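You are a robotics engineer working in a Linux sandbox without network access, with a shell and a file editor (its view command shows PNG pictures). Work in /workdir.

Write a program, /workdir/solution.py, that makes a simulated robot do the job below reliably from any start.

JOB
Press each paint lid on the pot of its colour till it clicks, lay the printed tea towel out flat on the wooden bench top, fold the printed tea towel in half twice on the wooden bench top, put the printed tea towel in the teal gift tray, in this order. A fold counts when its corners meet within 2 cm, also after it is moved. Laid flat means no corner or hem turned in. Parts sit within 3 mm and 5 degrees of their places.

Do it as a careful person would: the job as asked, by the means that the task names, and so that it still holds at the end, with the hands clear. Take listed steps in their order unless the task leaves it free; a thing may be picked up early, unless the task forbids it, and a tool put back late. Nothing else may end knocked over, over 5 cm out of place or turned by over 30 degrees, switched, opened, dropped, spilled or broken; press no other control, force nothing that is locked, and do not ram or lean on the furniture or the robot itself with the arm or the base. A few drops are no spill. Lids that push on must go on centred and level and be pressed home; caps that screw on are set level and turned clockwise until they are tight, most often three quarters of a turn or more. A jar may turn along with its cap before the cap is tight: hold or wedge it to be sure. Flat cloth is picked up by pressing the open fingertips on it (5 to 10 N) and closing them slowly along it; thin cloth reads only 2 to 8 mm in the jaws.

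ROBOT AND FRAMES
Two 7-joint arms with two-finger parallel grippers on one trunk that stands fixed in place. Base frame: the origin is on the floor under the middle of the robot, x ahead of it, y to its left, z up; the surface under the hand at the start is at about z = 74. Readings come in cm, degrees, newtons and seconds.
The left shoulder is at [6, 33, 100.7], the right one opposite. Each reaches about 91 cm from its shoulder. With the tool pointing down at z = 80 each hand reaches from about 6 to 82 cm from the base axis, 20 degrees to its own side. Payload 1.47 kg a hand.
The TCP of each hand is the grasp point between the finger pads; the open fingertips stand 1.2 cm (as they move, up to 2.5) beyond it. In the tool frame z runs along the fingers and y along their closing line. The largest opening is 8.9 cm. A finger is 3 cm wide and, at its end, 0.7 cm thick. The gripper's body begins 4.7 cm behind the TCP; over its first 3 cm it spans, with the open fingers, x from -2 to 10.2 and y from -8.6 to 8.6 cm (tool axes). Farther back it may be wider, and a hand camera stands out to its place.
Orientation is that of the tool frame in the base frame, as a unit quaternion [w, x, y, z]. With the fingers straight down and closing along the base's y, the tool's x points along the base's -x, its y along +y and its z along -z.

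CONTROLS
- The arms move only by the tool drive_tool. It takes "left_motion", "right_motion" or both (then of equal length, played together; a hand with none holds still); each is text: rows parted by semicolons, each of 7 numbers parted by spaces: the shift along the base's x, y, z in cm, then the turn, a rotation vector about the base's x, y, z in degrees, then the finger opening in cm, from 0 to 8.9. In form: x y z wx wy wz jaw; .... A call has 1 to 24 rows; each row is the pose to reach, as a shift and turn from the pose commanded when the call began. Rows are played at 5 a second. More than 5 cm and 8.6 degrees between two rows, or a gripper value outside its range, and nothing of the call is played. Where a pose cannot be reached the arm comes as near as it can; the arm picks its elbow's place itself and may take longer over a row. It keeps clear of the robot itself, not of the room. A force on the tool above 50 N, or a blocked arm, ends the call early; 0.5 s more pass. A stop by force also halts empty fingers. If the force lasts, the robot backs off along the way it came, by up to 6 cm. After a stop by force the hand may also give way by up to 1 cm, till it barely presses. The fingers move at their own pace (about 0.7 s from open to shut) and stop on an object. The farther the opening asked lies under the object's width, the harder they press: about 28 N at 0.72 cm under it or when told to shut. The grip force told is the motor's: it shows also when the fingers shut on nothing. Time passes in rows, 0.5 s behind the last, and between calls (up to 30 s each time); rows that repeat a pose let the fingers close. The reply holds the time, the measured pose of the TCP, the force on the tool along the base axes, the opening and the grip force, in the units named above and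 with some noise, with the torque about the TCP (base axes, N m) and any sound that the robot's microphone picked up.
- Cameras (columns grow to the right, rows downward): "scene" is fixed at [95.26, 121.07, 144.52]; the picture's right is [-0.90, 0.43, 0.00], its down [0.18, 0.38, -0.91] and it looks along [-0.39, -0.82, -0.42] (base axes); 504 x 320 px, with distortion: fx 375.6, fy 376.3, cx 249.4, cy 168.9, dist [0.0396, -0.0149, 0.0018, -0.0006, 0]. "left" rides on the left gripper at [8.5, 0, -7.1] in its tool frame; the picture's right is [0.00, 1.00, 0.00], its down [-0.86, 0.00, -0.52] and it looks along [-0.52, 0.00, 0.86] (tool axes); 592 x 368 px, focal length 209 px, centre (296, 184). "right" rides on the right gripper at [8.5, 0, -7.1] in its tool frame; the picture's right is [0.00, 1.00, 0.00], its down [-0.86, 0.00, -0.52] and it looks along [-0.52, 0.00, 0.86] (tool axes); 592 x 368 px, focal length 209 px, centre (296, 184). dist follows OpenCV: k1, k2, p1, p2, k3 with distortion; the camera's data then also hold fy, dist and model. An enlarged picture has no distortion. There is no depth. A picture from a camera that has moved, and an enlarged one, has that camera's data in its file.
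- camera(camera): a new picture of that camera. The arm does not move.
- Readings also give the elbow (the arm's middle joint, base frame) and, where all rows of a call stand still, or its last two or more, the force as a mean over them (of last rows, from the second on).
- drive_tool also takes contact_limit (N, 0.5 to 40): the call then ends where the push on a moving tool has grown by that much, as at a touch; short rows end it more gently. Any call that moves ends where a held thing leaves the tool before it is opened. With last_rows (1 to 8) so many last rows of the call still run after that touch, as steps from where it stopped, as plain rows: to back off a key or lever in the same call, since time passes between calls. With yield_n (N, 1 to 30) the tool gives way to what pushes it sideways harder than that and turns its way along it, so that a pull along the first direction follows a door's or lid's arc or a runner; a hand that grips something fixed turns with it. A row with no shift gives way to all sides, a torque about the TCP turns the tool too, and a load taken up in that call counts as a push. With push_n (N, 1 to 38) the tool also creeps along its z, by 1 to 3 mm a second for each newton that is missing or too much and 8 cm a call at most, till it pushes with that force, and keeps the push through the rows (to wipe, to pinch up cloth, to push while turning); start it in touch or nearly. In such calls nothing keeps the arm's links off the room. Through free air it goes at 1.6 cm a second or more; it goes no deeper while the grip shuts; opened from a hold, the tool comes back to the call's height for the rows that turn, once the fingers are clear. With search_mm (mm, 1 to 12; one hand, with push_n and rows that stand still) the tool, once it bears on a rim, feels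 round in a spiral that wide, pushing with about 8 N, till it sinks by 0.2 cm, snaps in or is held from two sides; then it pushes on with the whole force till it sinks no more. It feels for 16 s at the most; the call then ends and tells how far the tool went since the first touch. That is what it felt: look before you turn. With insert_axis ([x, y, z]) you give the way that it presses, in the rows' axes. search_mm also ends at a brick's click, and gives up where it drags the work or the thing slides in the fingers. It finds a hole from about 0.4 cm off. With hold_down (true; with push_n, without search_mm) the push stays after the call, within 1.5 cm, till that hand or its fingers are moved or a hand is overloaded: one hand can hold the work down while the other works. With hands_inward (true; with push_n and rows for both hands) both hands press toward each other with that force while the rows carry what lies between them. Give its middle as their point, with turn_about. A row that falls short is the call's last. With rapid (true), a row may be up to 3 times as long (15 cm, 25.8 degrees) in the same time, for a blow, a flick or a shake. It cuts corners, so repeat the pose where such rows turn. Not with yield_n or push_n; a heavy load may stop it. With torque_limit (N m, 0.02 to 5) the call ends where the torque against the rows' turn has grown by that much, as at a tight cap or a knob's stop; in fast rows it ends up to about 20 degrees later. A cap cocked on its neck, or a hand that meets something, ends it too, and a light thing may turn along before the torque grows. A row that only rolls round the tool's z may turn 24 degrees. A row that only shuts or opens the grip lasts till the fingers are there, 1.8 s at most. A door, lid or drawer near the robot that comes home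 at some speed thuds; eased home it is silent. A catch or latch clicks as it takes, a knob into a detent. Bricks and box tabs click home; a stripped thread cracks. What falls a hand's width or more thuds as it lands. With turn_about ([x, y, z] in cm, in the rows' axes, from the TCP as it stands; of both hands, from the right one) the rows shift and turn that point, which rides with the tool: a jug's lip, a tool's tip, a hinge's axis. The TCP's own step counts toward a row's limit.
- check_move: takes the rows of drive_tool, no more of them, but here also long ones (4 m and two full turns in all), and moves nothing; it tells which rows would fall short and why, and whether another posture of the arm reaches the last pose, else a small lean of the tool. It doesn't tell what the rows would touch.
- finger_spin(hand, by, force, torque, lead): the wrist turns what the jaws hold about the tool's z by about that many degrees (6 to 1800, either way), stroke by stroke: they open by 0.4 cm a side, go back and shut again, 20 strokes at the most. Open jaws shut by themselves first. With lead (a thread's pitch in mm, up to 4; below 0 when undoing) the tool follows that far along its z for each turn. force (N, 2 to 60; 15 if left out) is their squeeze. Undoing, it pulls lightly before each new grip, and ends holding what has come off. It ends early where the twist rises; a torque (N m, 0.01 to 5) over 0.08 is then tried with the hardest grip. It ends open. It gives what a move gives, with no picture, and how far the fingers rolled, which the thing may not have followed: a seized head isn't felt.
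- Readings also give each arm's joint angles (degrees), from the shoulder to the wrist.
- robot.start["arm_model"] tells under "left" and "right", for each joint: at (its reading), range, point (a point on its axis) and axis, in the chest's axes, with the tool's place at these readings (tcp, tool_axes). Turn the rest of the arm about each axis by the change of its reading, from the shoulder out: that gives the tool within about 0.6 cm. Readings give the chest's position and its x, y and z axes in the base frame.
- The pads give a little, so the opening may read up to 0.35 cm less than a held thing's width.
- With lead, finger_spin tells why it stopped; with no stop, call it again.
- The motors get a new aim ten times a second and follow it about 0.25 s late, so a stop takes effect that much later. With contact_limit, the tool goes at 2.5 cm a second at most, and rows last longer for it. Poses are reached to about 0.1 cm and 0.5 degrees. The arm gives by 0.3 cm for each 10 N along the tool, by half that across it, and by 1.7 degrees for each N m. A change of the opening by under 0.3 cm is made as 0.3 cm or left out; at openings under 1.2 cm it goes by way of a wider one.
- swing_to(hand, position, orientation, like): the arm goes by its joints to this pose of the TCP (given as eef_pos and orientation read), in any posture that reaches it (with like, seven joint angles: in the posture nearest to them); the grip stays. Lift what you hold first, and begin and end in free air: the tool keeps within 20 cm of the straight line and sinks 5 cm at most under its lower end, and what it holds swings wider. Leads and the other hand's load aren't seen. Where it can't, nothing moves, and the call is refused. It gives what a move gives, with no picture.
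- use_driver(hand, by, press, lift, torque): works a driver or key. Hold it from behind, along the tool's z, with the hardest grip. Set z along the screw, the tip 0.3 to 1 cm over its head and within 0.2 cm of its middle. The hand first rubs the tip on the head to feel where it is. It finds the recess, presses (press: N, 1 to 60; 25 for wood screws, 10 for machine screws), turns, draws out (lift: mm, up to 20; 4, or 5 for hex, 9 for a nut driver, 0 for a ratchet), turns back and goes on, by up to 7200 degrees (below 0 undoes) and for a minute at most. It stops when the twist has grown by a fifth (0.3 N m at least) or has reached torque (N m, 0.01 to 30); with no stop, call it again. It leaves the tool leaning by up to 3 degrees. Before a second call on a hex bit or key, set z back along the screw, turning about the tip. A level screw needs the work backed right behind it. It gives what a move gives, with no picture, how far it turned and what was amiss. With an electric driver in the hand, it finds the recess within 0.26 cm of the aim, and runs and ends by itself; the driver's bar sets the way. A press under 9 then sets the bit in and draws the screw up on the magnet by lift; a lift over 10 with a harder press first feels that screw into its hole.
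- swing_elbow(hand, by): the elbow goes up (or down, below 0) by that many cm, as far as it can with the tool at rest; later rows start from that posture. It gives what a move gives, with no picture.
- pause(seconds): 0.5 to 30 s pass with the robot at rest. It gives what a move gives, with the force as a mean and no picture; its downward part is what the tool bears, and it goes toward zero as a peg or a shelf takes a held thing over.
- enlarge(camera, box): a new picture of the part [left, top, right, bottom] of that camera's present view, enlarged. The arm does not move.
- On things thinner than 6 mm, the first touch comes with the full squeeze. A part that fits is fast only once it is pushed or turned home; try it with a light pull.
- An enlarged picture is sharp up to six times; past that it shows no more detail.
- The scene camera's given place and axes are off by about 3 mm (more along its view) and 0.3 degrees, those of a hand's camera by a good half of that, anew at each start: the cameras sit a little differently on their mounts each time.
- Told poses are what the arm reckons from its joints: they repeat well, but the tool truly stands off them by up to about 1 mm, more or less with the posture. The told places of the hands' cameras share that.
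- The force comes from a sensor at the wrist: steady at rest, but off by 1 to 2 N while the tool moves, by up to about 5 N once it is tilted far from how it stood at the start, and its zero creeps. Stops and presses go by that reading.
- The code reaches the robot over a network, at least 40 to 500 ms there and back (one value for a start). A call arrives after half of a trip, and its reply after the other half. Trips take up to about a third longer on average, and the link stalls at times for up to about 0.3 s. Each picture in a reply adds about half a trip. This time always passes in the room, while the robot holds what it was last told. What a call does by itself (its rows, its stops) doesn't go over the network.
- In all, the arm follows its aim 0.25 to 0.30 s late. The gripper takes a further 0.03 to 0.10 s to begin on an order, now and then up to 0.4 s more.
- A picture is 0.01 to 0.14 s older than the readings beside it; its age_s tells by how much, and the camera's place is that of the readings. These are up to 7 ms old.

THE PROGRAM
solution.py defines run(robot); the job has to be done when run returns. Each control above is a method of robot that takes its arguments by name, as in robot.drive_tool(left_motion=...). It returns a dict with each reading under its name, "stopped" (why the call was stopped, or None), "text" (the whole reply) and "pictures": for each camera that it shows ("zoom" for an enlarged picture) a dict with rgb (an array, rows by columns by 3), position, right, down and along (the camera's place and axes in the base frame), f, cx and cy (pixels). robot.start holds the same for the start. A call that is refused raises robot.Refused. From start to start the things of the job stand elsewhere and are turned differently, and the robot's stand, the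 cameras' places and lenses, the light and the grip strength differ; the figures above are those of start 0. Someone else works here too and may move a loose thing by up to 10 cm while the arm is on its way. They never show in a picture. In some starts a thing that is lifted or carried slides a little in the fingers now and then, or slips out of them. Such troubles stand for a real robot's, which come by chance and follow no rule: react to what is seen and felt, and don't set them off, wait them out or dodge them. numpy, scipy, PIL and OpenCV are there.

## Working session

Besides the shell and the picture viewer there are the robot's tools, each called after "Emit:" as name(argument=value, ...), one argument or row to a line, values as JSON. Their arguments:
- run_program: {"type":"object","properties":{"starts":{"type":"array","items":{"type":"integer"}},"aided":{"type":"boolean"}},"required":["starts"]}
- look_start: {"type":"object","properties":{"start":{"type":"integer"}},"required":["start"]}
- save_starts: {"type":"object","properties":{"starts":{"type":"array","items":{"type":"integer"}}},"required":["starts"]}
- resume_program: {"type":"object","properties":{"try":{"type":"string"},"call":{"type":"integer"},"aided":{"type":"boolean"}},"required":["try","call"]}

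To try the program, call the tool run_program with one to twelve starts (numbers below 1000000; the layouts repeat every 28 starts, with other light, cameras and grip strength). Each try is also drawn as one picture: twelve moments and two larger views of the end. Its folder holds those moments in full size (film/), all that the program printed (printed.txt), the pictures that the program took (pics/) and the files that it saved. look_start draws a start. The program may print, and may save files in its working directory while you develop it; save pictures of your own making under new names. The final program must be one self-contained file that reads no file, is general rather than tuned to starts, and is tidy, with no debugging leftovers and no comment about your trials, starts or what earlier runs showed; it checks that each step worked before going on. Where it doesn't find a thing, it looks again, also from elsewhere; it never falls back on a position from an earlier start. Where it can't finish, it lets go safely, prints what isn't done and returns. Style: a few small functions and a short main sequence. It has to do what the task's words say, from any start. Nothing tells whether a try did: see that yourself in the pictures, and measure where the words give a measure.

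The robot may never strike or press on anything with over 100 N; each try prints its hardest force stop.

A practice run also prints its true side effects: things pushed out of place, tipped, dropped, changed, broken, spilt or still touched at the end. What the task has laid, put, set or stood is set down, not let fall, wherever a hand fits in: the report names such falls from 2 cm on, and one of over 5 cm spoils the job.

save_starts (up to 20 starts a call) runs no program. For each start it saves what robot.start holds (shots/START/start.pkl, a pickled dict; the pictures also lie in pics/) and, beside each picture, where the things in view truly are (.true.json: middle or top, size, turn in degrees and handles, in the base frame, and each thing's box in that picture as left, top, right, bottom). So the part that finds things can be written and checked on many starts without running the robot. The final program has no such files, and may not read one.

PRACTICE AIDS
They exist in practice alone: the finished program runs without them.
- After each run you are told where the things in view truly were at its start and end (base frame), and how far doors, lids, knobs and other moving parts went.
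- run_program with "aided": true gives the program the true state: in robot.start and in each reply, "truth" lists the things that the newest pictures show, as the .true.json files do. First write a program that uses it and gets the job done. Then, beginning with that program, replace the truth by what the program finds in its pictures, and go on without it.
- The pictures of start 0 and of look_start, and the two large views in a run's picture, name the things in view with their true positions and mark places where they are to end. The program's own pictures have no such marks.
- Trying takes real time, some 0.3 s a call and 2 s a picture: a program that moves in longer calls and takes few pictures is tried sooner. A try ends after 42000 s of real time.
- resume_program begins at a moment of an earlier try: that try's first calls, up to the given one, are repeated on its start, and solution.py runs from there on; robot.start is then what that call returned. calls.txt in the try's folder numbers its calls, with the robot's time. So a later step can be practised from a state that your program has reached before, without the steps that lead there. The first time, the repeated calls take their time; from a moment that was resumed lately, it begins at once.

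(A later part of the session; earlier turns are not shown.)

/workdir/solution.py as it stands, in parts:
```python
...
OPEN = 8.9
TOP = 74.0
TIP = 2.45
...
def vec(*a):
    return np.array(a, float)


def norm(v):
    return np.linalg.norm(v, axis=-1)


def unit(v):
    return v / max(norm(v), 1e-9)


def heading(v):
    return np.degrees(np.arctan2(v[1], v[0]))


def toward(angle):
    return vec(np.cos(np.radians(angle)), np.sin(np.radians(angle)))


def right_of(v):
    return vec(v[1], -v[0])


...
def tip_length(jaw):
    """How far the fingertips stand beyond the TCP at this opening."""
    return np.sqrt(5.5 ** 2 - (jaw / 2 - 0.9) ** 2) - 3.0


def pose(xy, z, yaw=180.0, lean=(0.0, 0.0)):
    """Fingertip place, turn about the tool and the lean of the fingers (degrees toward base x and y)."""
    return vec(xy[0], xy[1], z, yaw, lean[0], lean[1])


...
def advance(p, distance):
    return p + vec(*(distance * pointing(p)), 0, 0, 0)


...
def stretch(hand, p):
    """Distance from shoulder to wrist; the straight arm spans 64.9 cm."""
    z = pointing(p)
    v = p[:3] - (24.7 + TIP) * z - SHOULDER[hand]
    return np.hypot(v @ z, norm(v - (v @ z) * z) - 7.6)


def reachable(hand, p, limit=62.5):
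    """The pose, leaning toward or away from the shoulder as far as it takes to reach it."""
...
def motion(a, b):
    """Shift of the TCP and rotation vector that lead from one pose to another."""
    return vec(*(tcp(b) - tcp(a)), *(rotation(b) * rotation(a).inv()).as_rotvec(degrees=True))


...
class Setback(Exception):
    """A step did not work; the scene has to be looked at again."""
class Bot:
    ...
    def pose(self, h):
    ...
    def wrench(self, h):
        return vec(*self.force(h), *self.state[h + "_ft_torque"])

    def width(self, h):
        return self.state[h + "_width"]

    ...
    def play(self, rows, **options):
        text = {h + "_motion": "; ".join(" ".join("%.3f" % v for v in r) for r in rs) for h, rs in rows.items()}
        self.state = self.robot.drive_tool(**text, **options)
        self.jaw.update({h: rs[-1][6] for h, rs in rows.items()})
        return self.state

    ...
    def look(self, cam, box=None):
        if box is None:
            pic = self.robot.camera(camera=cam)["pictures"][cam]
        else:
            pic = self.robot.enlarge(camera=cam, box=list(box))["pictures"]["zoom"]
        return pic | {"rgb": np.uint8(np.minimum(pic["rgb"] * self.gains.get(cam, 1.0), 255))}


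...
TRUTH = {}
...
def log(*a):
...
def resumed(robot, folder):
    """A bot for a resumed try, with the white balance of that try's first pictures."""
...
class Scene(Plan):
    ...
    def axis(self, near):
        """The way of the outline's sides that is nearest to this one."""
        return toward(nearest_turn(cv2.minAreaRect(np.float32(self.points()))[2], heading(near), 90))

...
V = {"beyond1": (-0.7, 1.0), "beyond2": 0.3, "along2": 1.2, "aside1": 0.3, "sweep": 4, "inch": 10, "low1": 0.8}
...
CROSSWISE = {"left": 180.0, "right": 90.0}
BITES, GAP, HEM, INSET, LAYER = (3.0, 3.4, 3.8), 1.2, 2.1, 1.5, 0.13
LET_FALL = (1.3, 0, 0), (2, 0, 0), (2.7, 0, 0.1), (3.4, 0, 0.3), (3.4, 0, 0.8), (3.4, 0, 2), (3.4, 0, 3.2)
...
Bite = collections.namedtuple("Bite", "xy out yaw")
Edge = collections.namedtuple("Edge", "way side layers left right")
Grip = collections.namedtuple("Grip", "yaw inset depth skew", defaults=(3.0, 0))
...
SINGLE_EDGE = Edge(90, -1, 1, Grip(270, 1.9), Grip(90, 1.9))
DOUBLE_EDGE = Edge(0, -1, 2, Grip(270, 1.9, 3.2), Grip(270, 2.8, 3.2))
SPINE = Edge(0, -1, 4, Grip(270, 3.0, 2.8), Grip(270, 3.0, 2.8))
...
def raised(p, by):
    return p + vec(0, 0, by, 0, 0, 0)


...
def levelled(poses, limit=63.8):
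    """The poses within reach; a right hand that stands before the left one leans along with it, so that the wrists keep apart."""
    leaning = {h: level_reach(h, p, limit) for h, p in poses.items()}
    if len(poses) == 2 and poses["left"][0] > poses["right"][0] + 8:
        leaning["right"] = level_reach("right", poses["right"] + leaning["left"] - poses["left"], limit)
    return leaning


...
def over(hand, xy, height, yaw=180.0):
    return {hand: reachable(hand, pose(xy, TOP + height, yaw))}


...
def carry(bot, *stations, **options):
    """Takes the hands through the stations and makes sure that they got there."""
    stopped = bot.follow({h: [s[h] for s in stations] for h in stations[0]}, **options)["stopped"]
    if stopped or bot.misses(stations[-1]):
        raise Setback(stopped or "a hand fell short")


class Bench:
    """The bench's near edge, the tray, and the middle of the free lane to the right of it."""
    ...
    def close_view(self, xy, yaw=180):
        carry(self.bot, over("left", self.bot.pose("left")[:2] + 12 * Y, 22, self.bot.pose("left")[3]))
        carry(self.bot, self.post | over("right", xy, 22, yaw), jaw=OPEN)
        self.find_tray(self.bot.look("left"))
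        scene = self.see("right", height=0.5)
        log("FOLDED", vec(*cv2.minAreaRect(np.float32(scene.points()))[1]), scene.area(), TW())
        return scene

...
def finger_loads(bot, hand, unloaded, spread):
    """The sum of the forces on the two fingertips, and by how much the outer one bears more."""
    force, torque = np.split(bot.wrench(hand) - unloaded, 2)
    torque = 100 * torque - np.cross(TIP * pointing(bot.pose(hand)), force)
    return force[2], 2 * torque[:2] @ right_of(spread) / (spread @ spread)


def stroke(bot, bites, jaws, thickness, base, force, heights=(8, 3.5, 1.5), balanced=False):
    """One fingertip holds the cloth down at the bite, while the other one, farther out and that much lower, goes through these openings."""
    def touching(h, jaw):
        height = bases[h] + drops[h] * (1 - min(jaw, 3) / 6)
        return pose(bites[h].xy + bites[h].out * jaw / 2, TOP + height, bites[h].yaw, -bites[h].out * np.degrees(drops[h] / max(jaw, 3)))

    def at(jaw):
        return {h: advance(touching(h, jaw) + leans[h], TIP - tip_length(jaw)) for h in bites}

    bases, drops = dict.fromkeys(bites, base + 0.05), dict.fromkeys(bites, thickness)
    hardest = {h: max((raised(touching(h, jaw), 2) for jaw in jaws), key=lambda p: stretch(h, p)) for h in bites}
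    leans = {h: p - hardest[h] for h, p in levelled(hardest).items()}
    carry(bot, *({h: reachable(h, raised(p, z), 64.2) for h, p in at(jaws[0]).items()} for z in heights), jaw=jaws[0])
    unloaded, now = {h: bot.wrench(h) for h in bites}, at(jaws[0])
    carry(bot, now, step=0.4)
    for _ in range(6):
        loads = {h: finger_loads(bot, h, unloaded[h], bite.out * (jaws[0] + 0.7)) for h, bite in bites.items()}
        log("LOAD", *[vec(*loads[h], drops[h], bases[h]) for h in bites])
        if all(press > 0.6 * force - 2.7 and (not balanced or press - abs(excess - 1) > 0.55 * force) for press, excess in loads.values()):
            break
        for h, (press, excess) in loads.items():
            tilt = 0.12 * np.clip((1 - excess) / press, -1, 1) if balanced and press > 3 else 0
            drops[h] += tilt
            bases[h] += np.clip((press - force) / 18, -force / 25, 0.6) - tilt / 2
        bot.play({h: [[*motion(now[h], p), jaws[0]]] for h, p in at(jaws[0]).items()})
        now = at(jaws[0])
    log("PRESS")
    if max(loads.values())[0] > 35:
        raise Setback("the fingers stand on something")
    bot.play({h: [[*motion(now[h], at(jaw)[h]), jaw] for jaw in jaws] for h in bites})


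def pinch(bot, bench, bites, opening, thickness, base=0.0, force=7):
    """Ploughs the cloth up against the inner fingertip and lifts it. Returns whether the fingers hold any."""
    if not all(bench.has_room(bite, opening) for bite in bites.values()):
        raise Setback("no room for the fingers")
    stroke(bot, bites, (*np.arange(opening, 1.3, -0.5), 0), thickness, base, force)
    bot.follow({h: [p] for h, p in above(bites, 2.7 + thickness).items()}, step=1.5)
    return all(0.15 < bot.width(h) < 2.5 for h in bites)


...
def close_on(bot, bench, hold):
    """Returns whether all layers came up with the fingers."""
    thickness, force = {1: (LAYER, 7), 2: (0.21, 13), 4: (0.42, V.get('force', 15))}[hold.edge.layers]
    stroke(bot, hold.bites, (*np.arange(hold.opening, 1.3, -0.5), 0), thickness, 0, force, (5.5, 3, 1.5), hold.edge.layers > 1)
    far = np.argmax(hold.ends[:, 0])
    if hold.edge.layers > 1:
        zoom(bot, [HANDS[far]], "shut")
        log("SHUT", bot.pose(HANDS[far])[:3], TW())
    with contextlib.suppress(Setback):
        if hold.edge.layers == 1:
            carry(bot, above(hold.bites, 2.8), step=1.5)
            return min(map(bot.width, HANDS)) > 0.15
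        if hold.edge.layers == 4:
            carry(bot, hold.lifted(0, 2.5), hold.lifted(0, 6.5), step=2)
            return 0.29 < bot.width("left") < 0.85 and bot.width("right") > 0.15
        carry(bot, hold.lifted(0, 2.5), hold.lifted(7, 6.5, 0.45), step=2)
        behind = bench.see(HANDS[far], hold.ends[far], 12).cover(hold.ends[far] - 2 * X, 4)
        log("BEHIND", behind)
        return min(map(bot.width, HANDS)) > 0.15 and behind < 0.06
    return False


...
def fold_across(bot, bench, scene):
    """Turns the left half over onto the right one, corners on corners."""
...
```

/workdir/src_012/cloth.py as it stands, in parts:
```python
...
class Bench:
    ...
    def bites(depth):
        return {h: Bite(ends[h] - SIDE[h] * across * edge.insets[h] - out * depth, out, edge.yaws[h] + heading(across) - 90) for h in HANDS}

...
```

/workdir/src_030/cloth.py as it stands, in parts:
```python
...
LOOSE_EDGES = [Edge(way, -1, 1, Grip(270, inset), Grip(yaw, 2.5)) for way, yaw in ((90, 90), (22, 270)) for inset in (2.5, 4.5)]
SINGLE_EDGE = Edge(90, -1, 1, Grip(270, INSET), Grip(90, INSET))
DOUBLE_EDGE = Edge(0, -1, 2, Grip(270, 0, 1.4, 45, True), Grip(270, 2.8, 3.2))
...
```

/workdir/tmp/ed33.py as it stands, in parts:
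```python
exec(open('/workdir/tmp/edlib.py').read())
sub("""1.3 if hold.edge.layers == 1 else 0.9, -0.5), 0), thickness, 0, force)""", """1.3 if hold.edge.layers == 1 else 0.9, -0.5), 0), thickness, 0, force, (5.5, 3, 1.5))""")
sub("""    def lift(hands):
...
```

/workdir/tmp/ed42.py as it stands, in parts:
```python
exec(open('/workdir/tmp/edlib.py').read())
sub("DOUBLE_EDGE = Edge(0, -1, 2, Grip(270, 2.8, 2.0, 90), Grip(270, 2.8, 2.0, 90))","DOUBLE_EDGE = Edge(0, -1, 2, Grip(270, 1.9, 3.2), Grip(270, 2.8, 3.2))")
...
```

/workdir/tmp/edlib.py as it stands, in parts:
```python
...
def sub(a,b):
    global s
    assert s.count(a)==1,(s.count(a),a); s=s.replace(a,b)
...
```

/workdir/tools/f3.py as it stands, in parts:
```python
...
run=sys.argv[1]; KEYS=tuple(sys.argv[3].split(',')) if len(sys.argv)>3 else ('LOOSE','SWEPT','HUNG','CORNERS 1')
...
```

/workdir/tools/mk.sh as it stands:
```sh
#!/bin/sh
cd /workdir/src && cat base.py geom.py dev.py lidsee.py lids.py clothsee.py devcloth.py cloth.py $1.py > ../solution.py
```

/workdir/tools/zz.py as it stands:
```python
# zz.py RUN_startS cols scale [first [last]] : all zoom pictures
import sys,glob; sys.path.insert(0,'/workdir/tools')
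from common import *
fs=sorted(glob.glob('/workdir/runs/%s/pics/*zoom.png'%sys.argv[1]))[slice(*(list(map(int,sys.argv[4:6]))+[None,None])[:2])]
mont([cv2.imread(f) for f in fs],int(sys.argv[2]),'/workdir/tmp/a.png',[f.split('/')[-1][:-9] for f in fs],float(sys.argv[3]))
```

View /workdir/tmp/a.png

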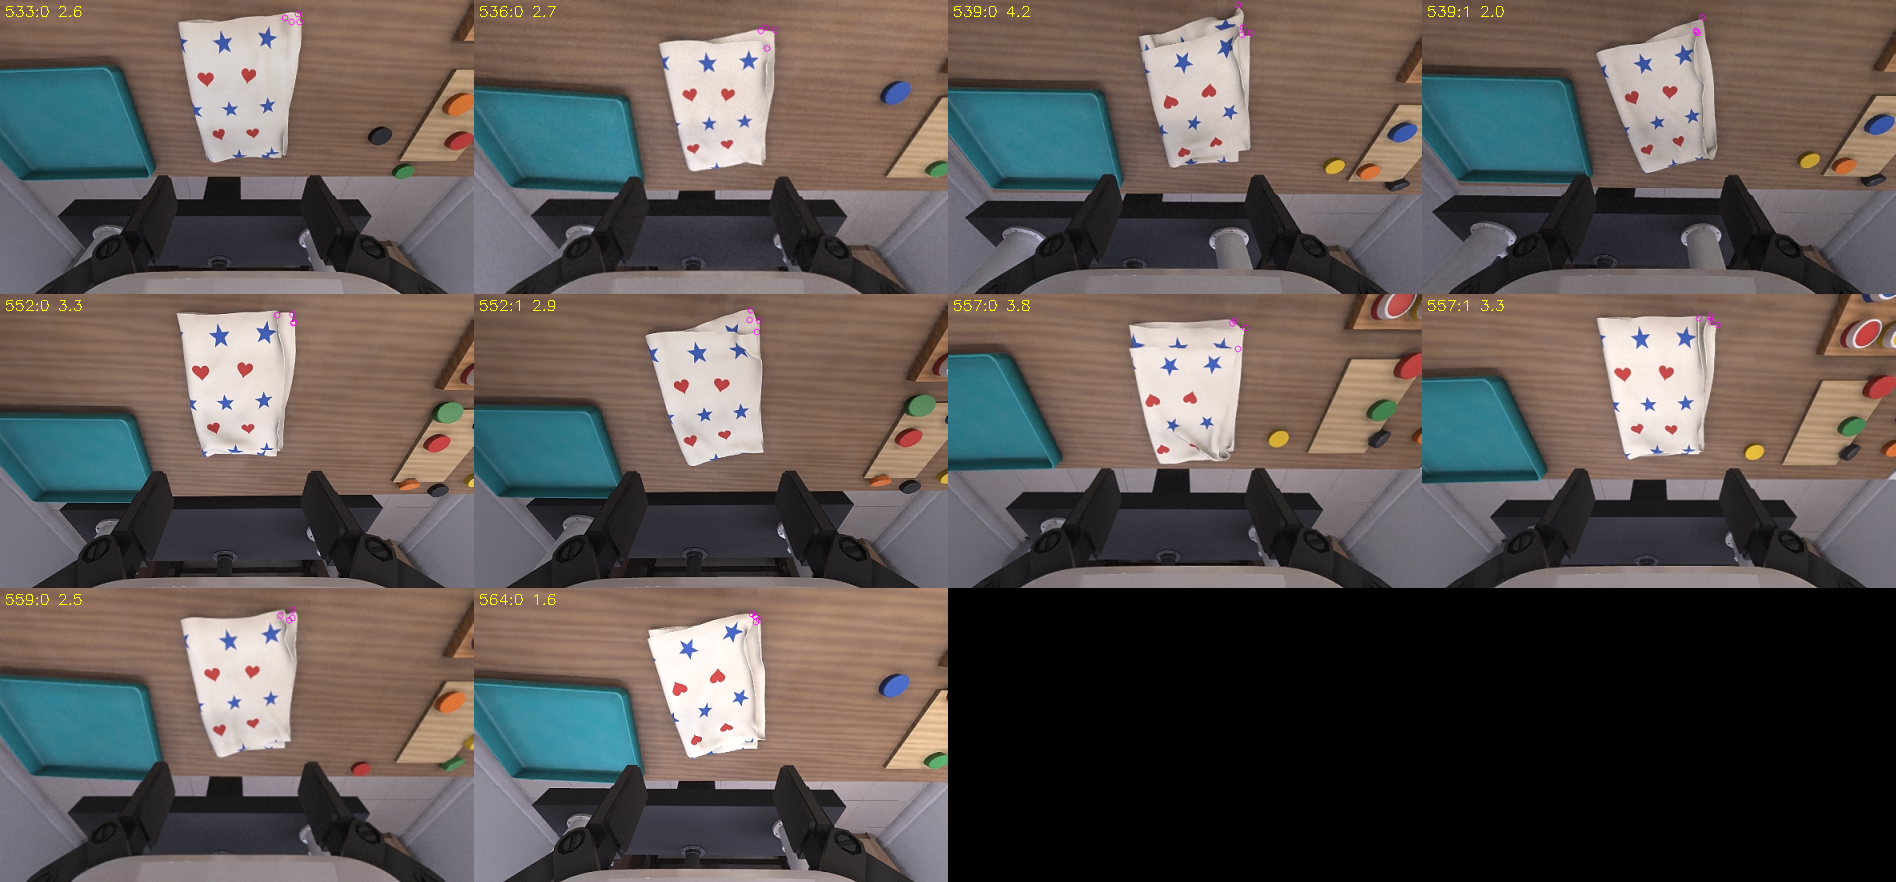

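```bash
cd /workdir; cat > tools/f1.py <<'E'
# f1.py RUN.. : statistics of the first fold
import sys,re,subprocess,numpy as np
for r in sys.argv[1:]:
    o=subprocess.run(['python','/workdir/tools/f3.py',r,'-','CORNERS 0' if r>'034' else 'LOOSE'],capture_output=True,text=True).stdout
    rows=[]
    for l in o.split('\n'):
        m=re.search(r'flat.*F1 R\((.*?)\) L\((.*?)\) z\((.*?)\)',l)
        if m: rows.append([float(x) for g in m.groups() for x in re.findall(r'-?\d+\.\d',g)])
    a=np.array(rows)
    if not len(a): print(r,'none'); continue
    ok=abs(a[:,:4]).max(1)<3
    print(r,len(a),'gross',(~ok).sum(),'mean',a[ok].mean(0).round(2),'sd',a[ok].std(0).round(2),'<=1.3:',(np.maximum(np.hypot(a[:,0],a[:,1]),np.hypot(a[:,2],a[:,3]))<=1.3).sum())
E
python tools/f1.py 030 034 037 038 039 040 041 042; for r in 037 038 039 040 041 042; do echo $r; grep -h "^V = " src_$r/devcloth.py; grep -h "^SINGLE_EDGE" src_$r/cloth.py;  sed -n '/^def fold_along/,/^def fold_across/p' src_$r/cloth.py | grep -v '^$' | sed -n 5,12p | cut -c1-150; done
```

```text
030 12 gross 1 mean [ 0.51  0.31 -0.2  -0.01  0.66  1.34  1.22  0.77] sd [0.52 0.57 0.21 0.26 0.35 0.59 0.46 0.32] <=1.3: 8
034 9 gross 0 mean [0.66 0.4  0.66 0.39 0.91 1.28 1.43 0.68] sd [0.3  0.39 0.62 0.44 0.42 0.69 0.58 0.43] <=1.3: 7
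037 none
038 none
039 none
040 24 gross 3 mean [ 1.09 -0.5   0.41  0.64  0.59  1.36  1.44  0.84] sd [0.93 0.71 0.85 0.51 0.48 0.61 0.49 0.48] <=1.3: 5
041 19 gross 1 mean [ 0.87 -0.3   0.58  0.57  0.54  1.23  1.38  0.78] sd [0.51 0.68 0.53 0.49 0.43 0.71 0.52 0.5 ] <=1.3: 9
042 17 gross 1 mean [ 0.71 -0.34 -0.05  0.92  0.36  1.14  1.5   0.66] sd [0.73 0.73 0.94 0.42 0.33 0.73 0.92 0.51] <=1.3: 3
037
V = {"beyond1": (-0.35, 0.35), "beyond2": -0.3, "along2": 1.0, "side": -1}
SINGLE_EDGE = Edge(90, -1, 1, Grip(270, 1.9), Grip(90, 1.9))
    ends += np.outer(V["beyond1"], right_of(way_of(ends)))
    middle, across = ends.mean(0), way_of(ends)
    carry(bot, hold.poses(middle - right_of(across) * 6, across, 1, 7), step=2.8)
    lay_edge(bot, hold, middle, across, 1, 0.95, PAT_DOWN)
    return bench.close_view(middle - X * LONG / 4)
def fold_across(bot, bench, scene):
038
V = {"beyond1": (-0.3, 0.5), "beyond2": 0.1, "along2": 0.4}
SINGLE_EDGE = Edge(90, -1, 1, Grip(270, 1.9), Grip(90, 1.9))
    ends += np.outer(V["beyond1"], right_of(way_of(ends)))
    middle, across = ends.mean(0), way_of(ends)
    carry(bot, hold.poses(middle - right_of(across) * 6, across, 1, 7), step=2.8)
    lay_edge(bot, hold, middle, across, 1, 0.95, PAT_DOWN)
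    return bench.close_view(middle - X * LONG / 4)
def fold_across(bot, bench, scene):
039
V = {"beyond1": (-0.7, 0.5), "beyond2": 0.1, "along2": 0.4, "aside1": 0.3, "sweep": 4}
SINGLE_EDGE = Edge(90, -1, 1, Grip(270, 1.9), Grip(90, 1.9))
    ends += np.outer(V["beyond1"], right_of(way_of(ends)))
    middle, across = ends.mean(0) - V["aside1"] * way_of(ends), way_of(ends)
    carry(bot, hold.poses(middle - right_of(across) * 6, across, 1, 7), step=2.8)
    lay_edge(bot, hold, middle, across, 1, 0.95, PAT_DOWN)
    return bench.close_view(middle - X * LONG / 4)
def fold_across(bot, bench, scene):
040
V = {"beyond1": (-0.7, 0.5), "beyond2": 0.1, "along2": 0.4, "aside1": 0.3, "sweep": 4}
SINGLE_EDGE = Edge(90, -1, 1, Grip(270, 1.9), Grip(90, 1.9))
    goal = ends + np.outer(V["beyond1"], right_of(way_of(ends)))
    middle, across = goal.mean(0) - V["aside1"] * way_of(goal), way_of(goal)
    carry(bot, hold.poses(middle - right_of(across) * 6, across, 1, 7), step=2.8)
    lay_edge(bot, hold, middle, across, 1, 0.95, PAT_DOWN)
    for again in (0, 1):
        carry(bot, hold.poses(middle, across, 1, 10), jaw=OPEN)
        for h in HANDS:
            bot.look(h, (176, 85, 416, 234))
041
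V = {"beyond1": (-0.7, 0.6), "beyond2": 0.1, "along2": 0.0, "aside1": 0.3, "sweep": 4, "inch": 10, "low1": 0.8}
SINGLE_EDGE = Edge(90, -1, 1, Grip(270, 1.9), Grip(90, 1.9))
    for back, height in ((6, 7), (2, 3.7), (0, 1.6), (0, V["low1"])):
        across, out = way_of(ends), right_of(way_of(ends))
        goal = ends + np.outer(V["beyond1"], out)
        middle, across = goal.mean(0) - V["aside1"] * across, way_of(goal)
        carry(bot, hold.poses(middle - back * out, across, 1, height), step=2.5)
        if 1 < height < 4:
            with contextlib.suppress(Setback):
                ahead = (bench.ends_below(ends, 1, 0.4, 6) - ends) @ out
042
V = {"beyond1": (-0.7, 1.0), "beyond2": 0.3, "along2": 1.2, "aside1": 0.3, "sweep": 4, "inch": 10, "low1": 0.8}
SINGLE_EDGE = Edge(90, -1, 1, Grip(270, 1.9), Grip(90, 1.9))
    for back, height in ((6, 7), (2, 3.7), (0, 1.6), (0, V["low1"])):
        across, out = way_of(ends), right_of(way_of(ends))
        goal = ends + np.outer(V["beyond1"], out)
        middle, across = goal.mean(0) - V["aside1"] * across, way_of(goal)
        carry(bot, hold.poses(middle - back * out, across, 1, height), step=2.5)
        if 1 < height < 4:
            with contextlib.suppress(Setback):
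                ahead = (bench.ends_below(ends, 1, 0.4, 6) - ends) @ out
```

```bash
cd /workdir
cat tmp/edlib.py; cat > tmp/ed45.py <<'E'
exec(open('/workdir/tmp/edlib.py').read())
a=s.index('def stroke('); b=s.index('def pinch(')
s=s[:a]+'''def stroke(bot, bites, jaws, thickness, base, force, heights=(8, 3.5, 1.5), balanced=False):
    """One fingertip holds the cloth down at the bite, while the other one, farther out and that much lower, goes through these openings."""
    def touching(h, jaw):
        slope = drops[h] / (max(jaw, 0 if jaws[-1] else 3) + FINGER)
        height = bases[h] + drops[h] - slope * (jaw + FINGER) / 2
        return pose(bites[h].xy + bites[h].out * jaw / 2, TOP + height, bites[h].yaw, -bites[h].out * np.degrees(slope))

    def at(jaw):
        return {h: advance(touching(h, jaw) + leans[h], TIP - tip_length(jaw)) for h in bites}

    bases, drops = dict.fromkeys(bites, base + 0.05), {h: 1.2 * thickness * norm(bite.out) for h, bite in bites.items()}
    hardest = {h: max((raised(touching(h, jaw), 2) for jaw in jaws), key=lambda p: stretch(h, p)) for h in bites}
    leans = {h: p - hardest[h] for h, p in levelled(hardest).items()}
    carry(bot, *({h: reachable(h, raised(p, z), 64.2) for h, p in at(jaws[0]).items()} for z in heights), jaw=jaws[0])
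    unloaded, now = {h: bot.wrench(h) for h in bites}, at(jaws[0])
    carry(bot, now, step=0.4)
    for _ in range(8):
        loads = {h: finger_loads(bot, h, unloaded[h], bite.out * (jaws[0] + FINGER)) for h, bite in bites.items()}
        log("LOAD", *[vec(*loads[h], drops[h], bases[h]) for h in bites])
        if all(press - balanced * abs(excess) > 0.6 * force for press, excess in loads.values()):
            break
        for h, (press, excess) in loads.items():
            tilt = -0.09 * np.clip(excess / press, -1, 1) if balanced and press > 3 else 0
            drops[h] += tilt
            bases[h] += np.clip((press - force) / 20, -force / 25, 0.6) - tilt / 2
        bot.play({h: [[*motion(now[h], p), jaws[0]]] for h, p in at(jaws[0]).items()})
        now = at(jaws[0])
    log("PRESS")
    if max(loads.values())[0] > 35:
        raise Setback("the fingers stand on something")
    bot.play({h: [[*motion(now[h], at(jaw)[h]), jaw] for jaw in jaws] for h in bites})
    if balanced:
        log("AFTER", *[vec(*finger_loads(bot, h, unloaded[h], bite.out * (jaws[-1] + FINGER))) for h, bite in bites.items()])


'''+s[b:]
sub('2 * torque[:2] @ right_of(spread) / (spread @ spread)','2 * torque[:2] @ right_of(spread) / max(spread @ spread, 1)')
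sub('BITES, GAP, HEM, INSET, LAYER = (3.0, 3.4, 3.8), 1.2, 2.1, 1.5, 0.13','BITES, GAP, HEM, INSET, LAYER, FINGER = (3.0, 3.4, 3.8), 1.2, 2.1, 1.5, 0.13, 0.7')
sub('SINGLE_EDGE = Edge(90, -1, 1, Grip(270, 1.9), Grip(90, 1.9))','SINGLE_EDGE = Edge(90, -1, 1, Grip(270, INSET), Grip(90, INSET))')
sub('DOUBLE_EDGE = Edge(0, -1, 2, Grip(270, 1.9, 3.2), Grip(270, 2.8, 3.2))','DOUBLE_EDGE = Edge(0, -1, 2, Grip(270, INSET, 3.2), Grip(270, 2.8, 3.2))')
sub("{1: (LAYER, 7), 2: (0.21, 13), 4: (0.42, V.get('force', 15))}","{1: (LAYER, 6), 2: (0.22, 9.5), 4: (0.42, 10)}")
sub("(5.5, 3, 1.5), hold.edge.layers > 1)","(5.5, 3, 1.5))")
open(p,'w').write(s)
E
python tmp/ed45.py
cat > src/e23.py <<'E'

ORDER = [3, 0, 1, 2]


def layers():
    return np.array(TRUTH["printed tea towel"]["own_corners"])[ORDER]


def note(bot, hand, tag):
    bot.look(hand, (166, 100, 426, 262))
    c = layers()
    r = (c - (*c[:3, :2].mean(0), 74)) * (1, -1, 1)
    log("STATE %-8s" % tag, " ".join("(%4.1f %4.1f %4.1f)" % tuple(p) for p in r), "xy %.1f" % norm((c[:, None] - c)[..., :2]).max(), "at", c[:3, :2].mean(0), bot.width(hand))


def hover(bot, hand, yaw=180):
    carry(bot, over(hand, layers().mean(0)[:2] + 4 * toward(yaw), 8, yaw), jaw=OPEN)


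def draw_out(bot, hand, out, side, yaw):
    c = layers()[:, :2]
    outline, top = (c[:3] @ out).max(), c[3] @ out
    log("DEFICIT", outline - top)
    if outline - top < 0.9:
        return
    xy = out * (outline - 0.55) + side * ((c @ side).min() - 1.5)
    gap = outline - top + 0.7
    stroke(bot, {hand: Bite(xy, -out, yaw)}, np.linspace(gap, 1.25, max(2, int((gap - 1.25) / 0.35) + 1)), -0.15, 0.45, 10, (6, 3, 1.5), True)
    note(bot, hand, "drawn")
    bot.play({hand: [[0, 0, rise, 0, 0, 0, 1.25] for rise in (0.7, 2, 5)]})


def straddle(bot, hand, out, side, yaw, reach):
    c = layers()[:, :2]
    tip = out * (c @ out).max() + side * (c @ side).max()
    stroke(bot, {hand: Bite(tip - unit(out + side) * (reach - 1.5), 0 * out, yaw)}, (*np.arange(2 * reach + 0.9, 1.3, -0.7), 0), 0, 0, 7, (6, 3, 1.5))
    note(bot, hand, "astride")


def run(robot):
    try:
        bot = resumed(robot, "042_start552")
        bench = Bench(bot)
        V.update(beyond2=0.1, along2=1.0, release2=LET_FALL)
        scene = fold_across(bot, bench, bench.close_view(vec(46, -8)))
        along = scene.axis(X)
        out = right_of(along)
        hover(bot, "right")
        note(bot, "right", "folded")
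        draw_out(bot, "right", out, along, heading(along) + 180)
        hover(bot, "right")
        note(bot, "right", "y")
        draw_out(bot, "right", along, out, heading(along) + 90)
        hover(bot, "right")
        note(bot, "right", "x")
        straddle(bot, "right", out, along, heading(along) + 135, 3.3)
        here = bot.pose("right")
        carry(bot, {"right": here + vec(-2, 2, 7, 0, 0, 0)}, step=2)
        note(bot, "right", "lifted")
        bot.look("right"); bot.look("scene", (150, 100, 350, 227))
        carry(bot, {"right": here + vec(0, 0, 0.7, 0, 0, 0)}, step=2)
        bot.play({"right": [[0, 0, rise, 0, 0, 0, jaw] for jaw, rise in ((1.5, 0), (2.5, 0), (2.5, 2), (2.5, 5))]})
        hover(bot, "right")
        note(bot, "right", "let go")
    except Exception:
        log(_tb.format_exc())
E
tools/mk.sh e23; python -c "import ast;ast.parse(open('solution.py').read())"
```

```text
import re
p='/workdir/src/cloth.py'; s=open(p).read()
def sub(a,b):
    global s
    assert s.count(a)==1,(s.count(a),a); s=s.replace(a,b)
def block(a,b,new):
    global s
    i=s.index(a); j=s.index(b,i) if b else len(s); s=s[:i]+new+s[j:]
```

Emit:
resume_program(
  try="042_start552",
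  call=131,
  aided=true,
)

```text
start 552: the program ran to its end; ended at 321 s after 58 calls; force stops 0; side effects: none; picture: runs/045_start552/film.png
truly, at the start (base frame, cm): red paint lid middle [38.6, -46.7, 75.5], turned 157.0 degrees; yellow paint lid middle [27.2, -64.2, 74.6], turned 158.0 degrees; green paint lid middle [45.4, -44.8, 75.3], turned 11.0 degrees; blue paint lid middle [43.3, -54.0, 75.5], turned 9.0 degrees; orange paint lid middle [26.3, -47.2, 75.3], turned -168.0 degrees; black paint lid middle [23.5, -57.1, 74.6], turned -3.0 degrees; printed tea towel middle [62.5, 30.0, 76.0], its own corners [[67.8, 36.0, 74.1], [60.4, 36.1, 74.1], [64.1, 31.7, 74.8], [66.2, 35.6, 75.3]], 21% lying open; wooden bench top top [62.3, -12.8, 74.0], turned 90.0 degrees; towel tray top [34.6, 30.4, 74.4], turned -91.0 degrees; teal gift tray middle [34.6, 30.4, 75.7], turned -91.0 degrees; lid board middle [36.3, -49.8, 74.4], turned -90.0 degrees; paint set middle [55.3, -48.8, 76.1], turned -90.0 degrees
truly, at the end (base frame, cm): red paint lid middle [38.6, -46.7, 75.5], turned 157.0 degrees; yellow paint lid middle [27.2, -64.2, 74.6], turned 158.0 degrees; green paint lid middle [45.4, -44.8, 75.3], turned 11.0 degrees; blue paint lid middle [43.3, -54.0, 75.5], turned 9.0 degrees; orange paint lid middle [26.3, -47.2, 75.3], turned -168.0 degrees; black paint lid middle [23.5, -57.1, 74.6], turned -3.0 degrees; printed tea towel middle [48.4, -6.3, 74.7], its own corners [[59.2, -13.2, 74.3], [60.3, -13.6, 75.2], [60.3, -12.2, 77.4], [60.2, -13.2, 74.2]], 24% lying open; wooden bench top top [62.3, -12.8, 74.0], turned 90.0 degrees; towel tray top [34.6, 30.4, 74.4], turned -91.0 degrees; paint set middle [55.3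, -48.8, 76.1], turned -90.0 degrees; lid board middle [36.3, -49.8, 74.4], turned -90.0 degrees
```

```bash
cd /workdir; grep -v "^#" runs/045_start552/log.txt | cut -c1-170; tail -1 runs/045_start552/calls.txt; python tools/zz.py 045_start552 4 0.8
```

```text
TRAYSEEN [34.79, 30.47] [29.74, 21.84] 88.6 [34.6, 30.4, 74.4] -91.0
TRAYSEEN [34.28, 30.37] [30.02, 22.8] 88.73 [34.6, 30.4, 74.4] -91.0
FOLDED [25.73, 37.62] 907.12 TW (58.9 -25.2 0.2) (57.6 8.8 1.6) (58.0 9.1 0.8) (58.7 -25.1 0.1) xy 34.3 xyz 34.3 open 0.52 top 1.7
ENDS 2 0 [58.3, 9.39] [34.02, 10.31] TW (58.9 -25.2 0.2) (57.6 8.8 1.6) (58.0 9.1 0.8) (58.7 -25.1 0.1) xy 34.3 xyz 34.3 open 0.52 top 1.7
LOAD [-0.1, -1.49, 0.26, 0.05] [2.0, -0.84, 0.26, 0.05]
LOAD [6.1, 2.89, 0.26, -0.33] [6.1, 0.58, 0.26, -0.32]
PRESS
Z_shut 0.4
SHUT [56.69, 6.19, 74.23] TW (58.3 -25.2 0.2) (57.8 6.5 3.0) (58.0 6.2 0.1) (58.2 -25.1 0.1) xy 31.7 xyz 31.8 open 0.48 top 3.0
BEHIND 0.0
Z_edge 0.36 0.48
HELD True 0.36 0.48 [56.42, 1.13, 80.2] [36.53, 1.42, 80.06] TW (58.3 -25.2 0.2) (57.5 1.2 9.0) (57.7 1.2 6.1) (58.2 -25.1 0.1) xy 26.4 xyz 27.8 open 0.4 top 9.0
TAILS [59.99, -12.34] [35.3, -14.37] 0.48 TW (59.9 -12.3 0.2) (57.7 -3.3 9.8) (58.0 -3.3 6.9) (59.7 -12.2 0.1) xy 9.3 xyz 13.3 open 0.29 top 9.8
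Z_down 0.4 0.48
DOWN [59.26, -9.28, 74.94] [39.54, -10.66, 75.41] TW (60.0 -12.6 0.2) (60.2 -9.1 3.8) (60.5 -9.1 0.9) (59.9 -12.5 0.1) xy 3.5 xyz 5.0 open 0.26 top 3.8
Z_loose 3.44 3.36
LOOSE TW (60.1 -12.6 0.2) (60.6 -12.6 0.9) (60.2 -10.2 2.4) (59.9 -12.5 0.1) xy 2.4 xyz 3.3 open 0.26 top 2.7
TRAYSEEN [34.28, 30.36] [30.02, 22.79] 88.7 [34.6, 30.4, 74.4] -91.0
FOLDED [26.43, 18.45] 461.84 TW (60.1 -12.6 0.2) (60.6 -12.6 0.9) (60.2 -10.2 2.4) (59.9 -12.5 0.1) xy 2.4 xyz 3.3 open 0.26 top 2.7
STATE folded   (-0.3 -0.1  0.1) (-0.1  0.0  0.2) ( 0.4  0.0  0.9) ( 0.0 -2.4  2.4) xy 2.4 at [60.2, -12.57] 8.88
DEFICIT 2.43
LOAD [3.9, -2.4, -0.18, 0.5]
LOAD [6.0, -1.15, -0.12, 0.17]
LOAD [9.7, -0.7, -0.11, -0.04]
PRESS
AFTER [8.7, -7.28]
STATE drawn    (-0.3 -0.1  0.0) (-0.2  0.0  0.1) ( 0.4  0.0  0.3) ( 0.4 -1.3  1.9) xy 1.4 at [60.37, -12.37] 1.12
STATE y        (-0.3 -0.1  0.1) (-0.1  0.0  0.2) ( 0.4  0.0  0.5) (-0.0 -2.1  2.3) xy 2.1 at [60.3, -12.97] 8.88
DEFICIT 0.06
STATE x        (-0.3 -0.1  0.1) (-0.1  0.0  0.2) ( 0.4  0.0  0.5) (-0.0 -2.1  2.3) xy 2.1 at [60.3, -12.97] 8.88
LOAD [1.6, 0.0, 0.0, 0.05]
LOAD [4.4, 0.0, 0.0, -0.22]
PRESS
STATE astride  (-0.2 -0.2  0.2) (-0.3 -0.2  0.7) ( 0.6  0.5  1.5) (-0.3 -0.8  4.2) xy 1.6 at [59.53, -12.23] 0.68
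STATE lifted   (-0.3 -0.2  6.8) (-0.3 -0.2  7.3) ( 0.5  0.4  8.1) (-0.4 -0.8 10.8) xy 1.5 at [57.47, -10.4] 0.65
STATE let go   ( 0.3 -0.1  0.2) (-0.7 -0.1  0.3) ( 0.4  0.3  1.2) ( 0.4 -1.1  3.4) xy 1.5 at [59.9, -13.33] 8.88
189 321.2 s enlarge
```

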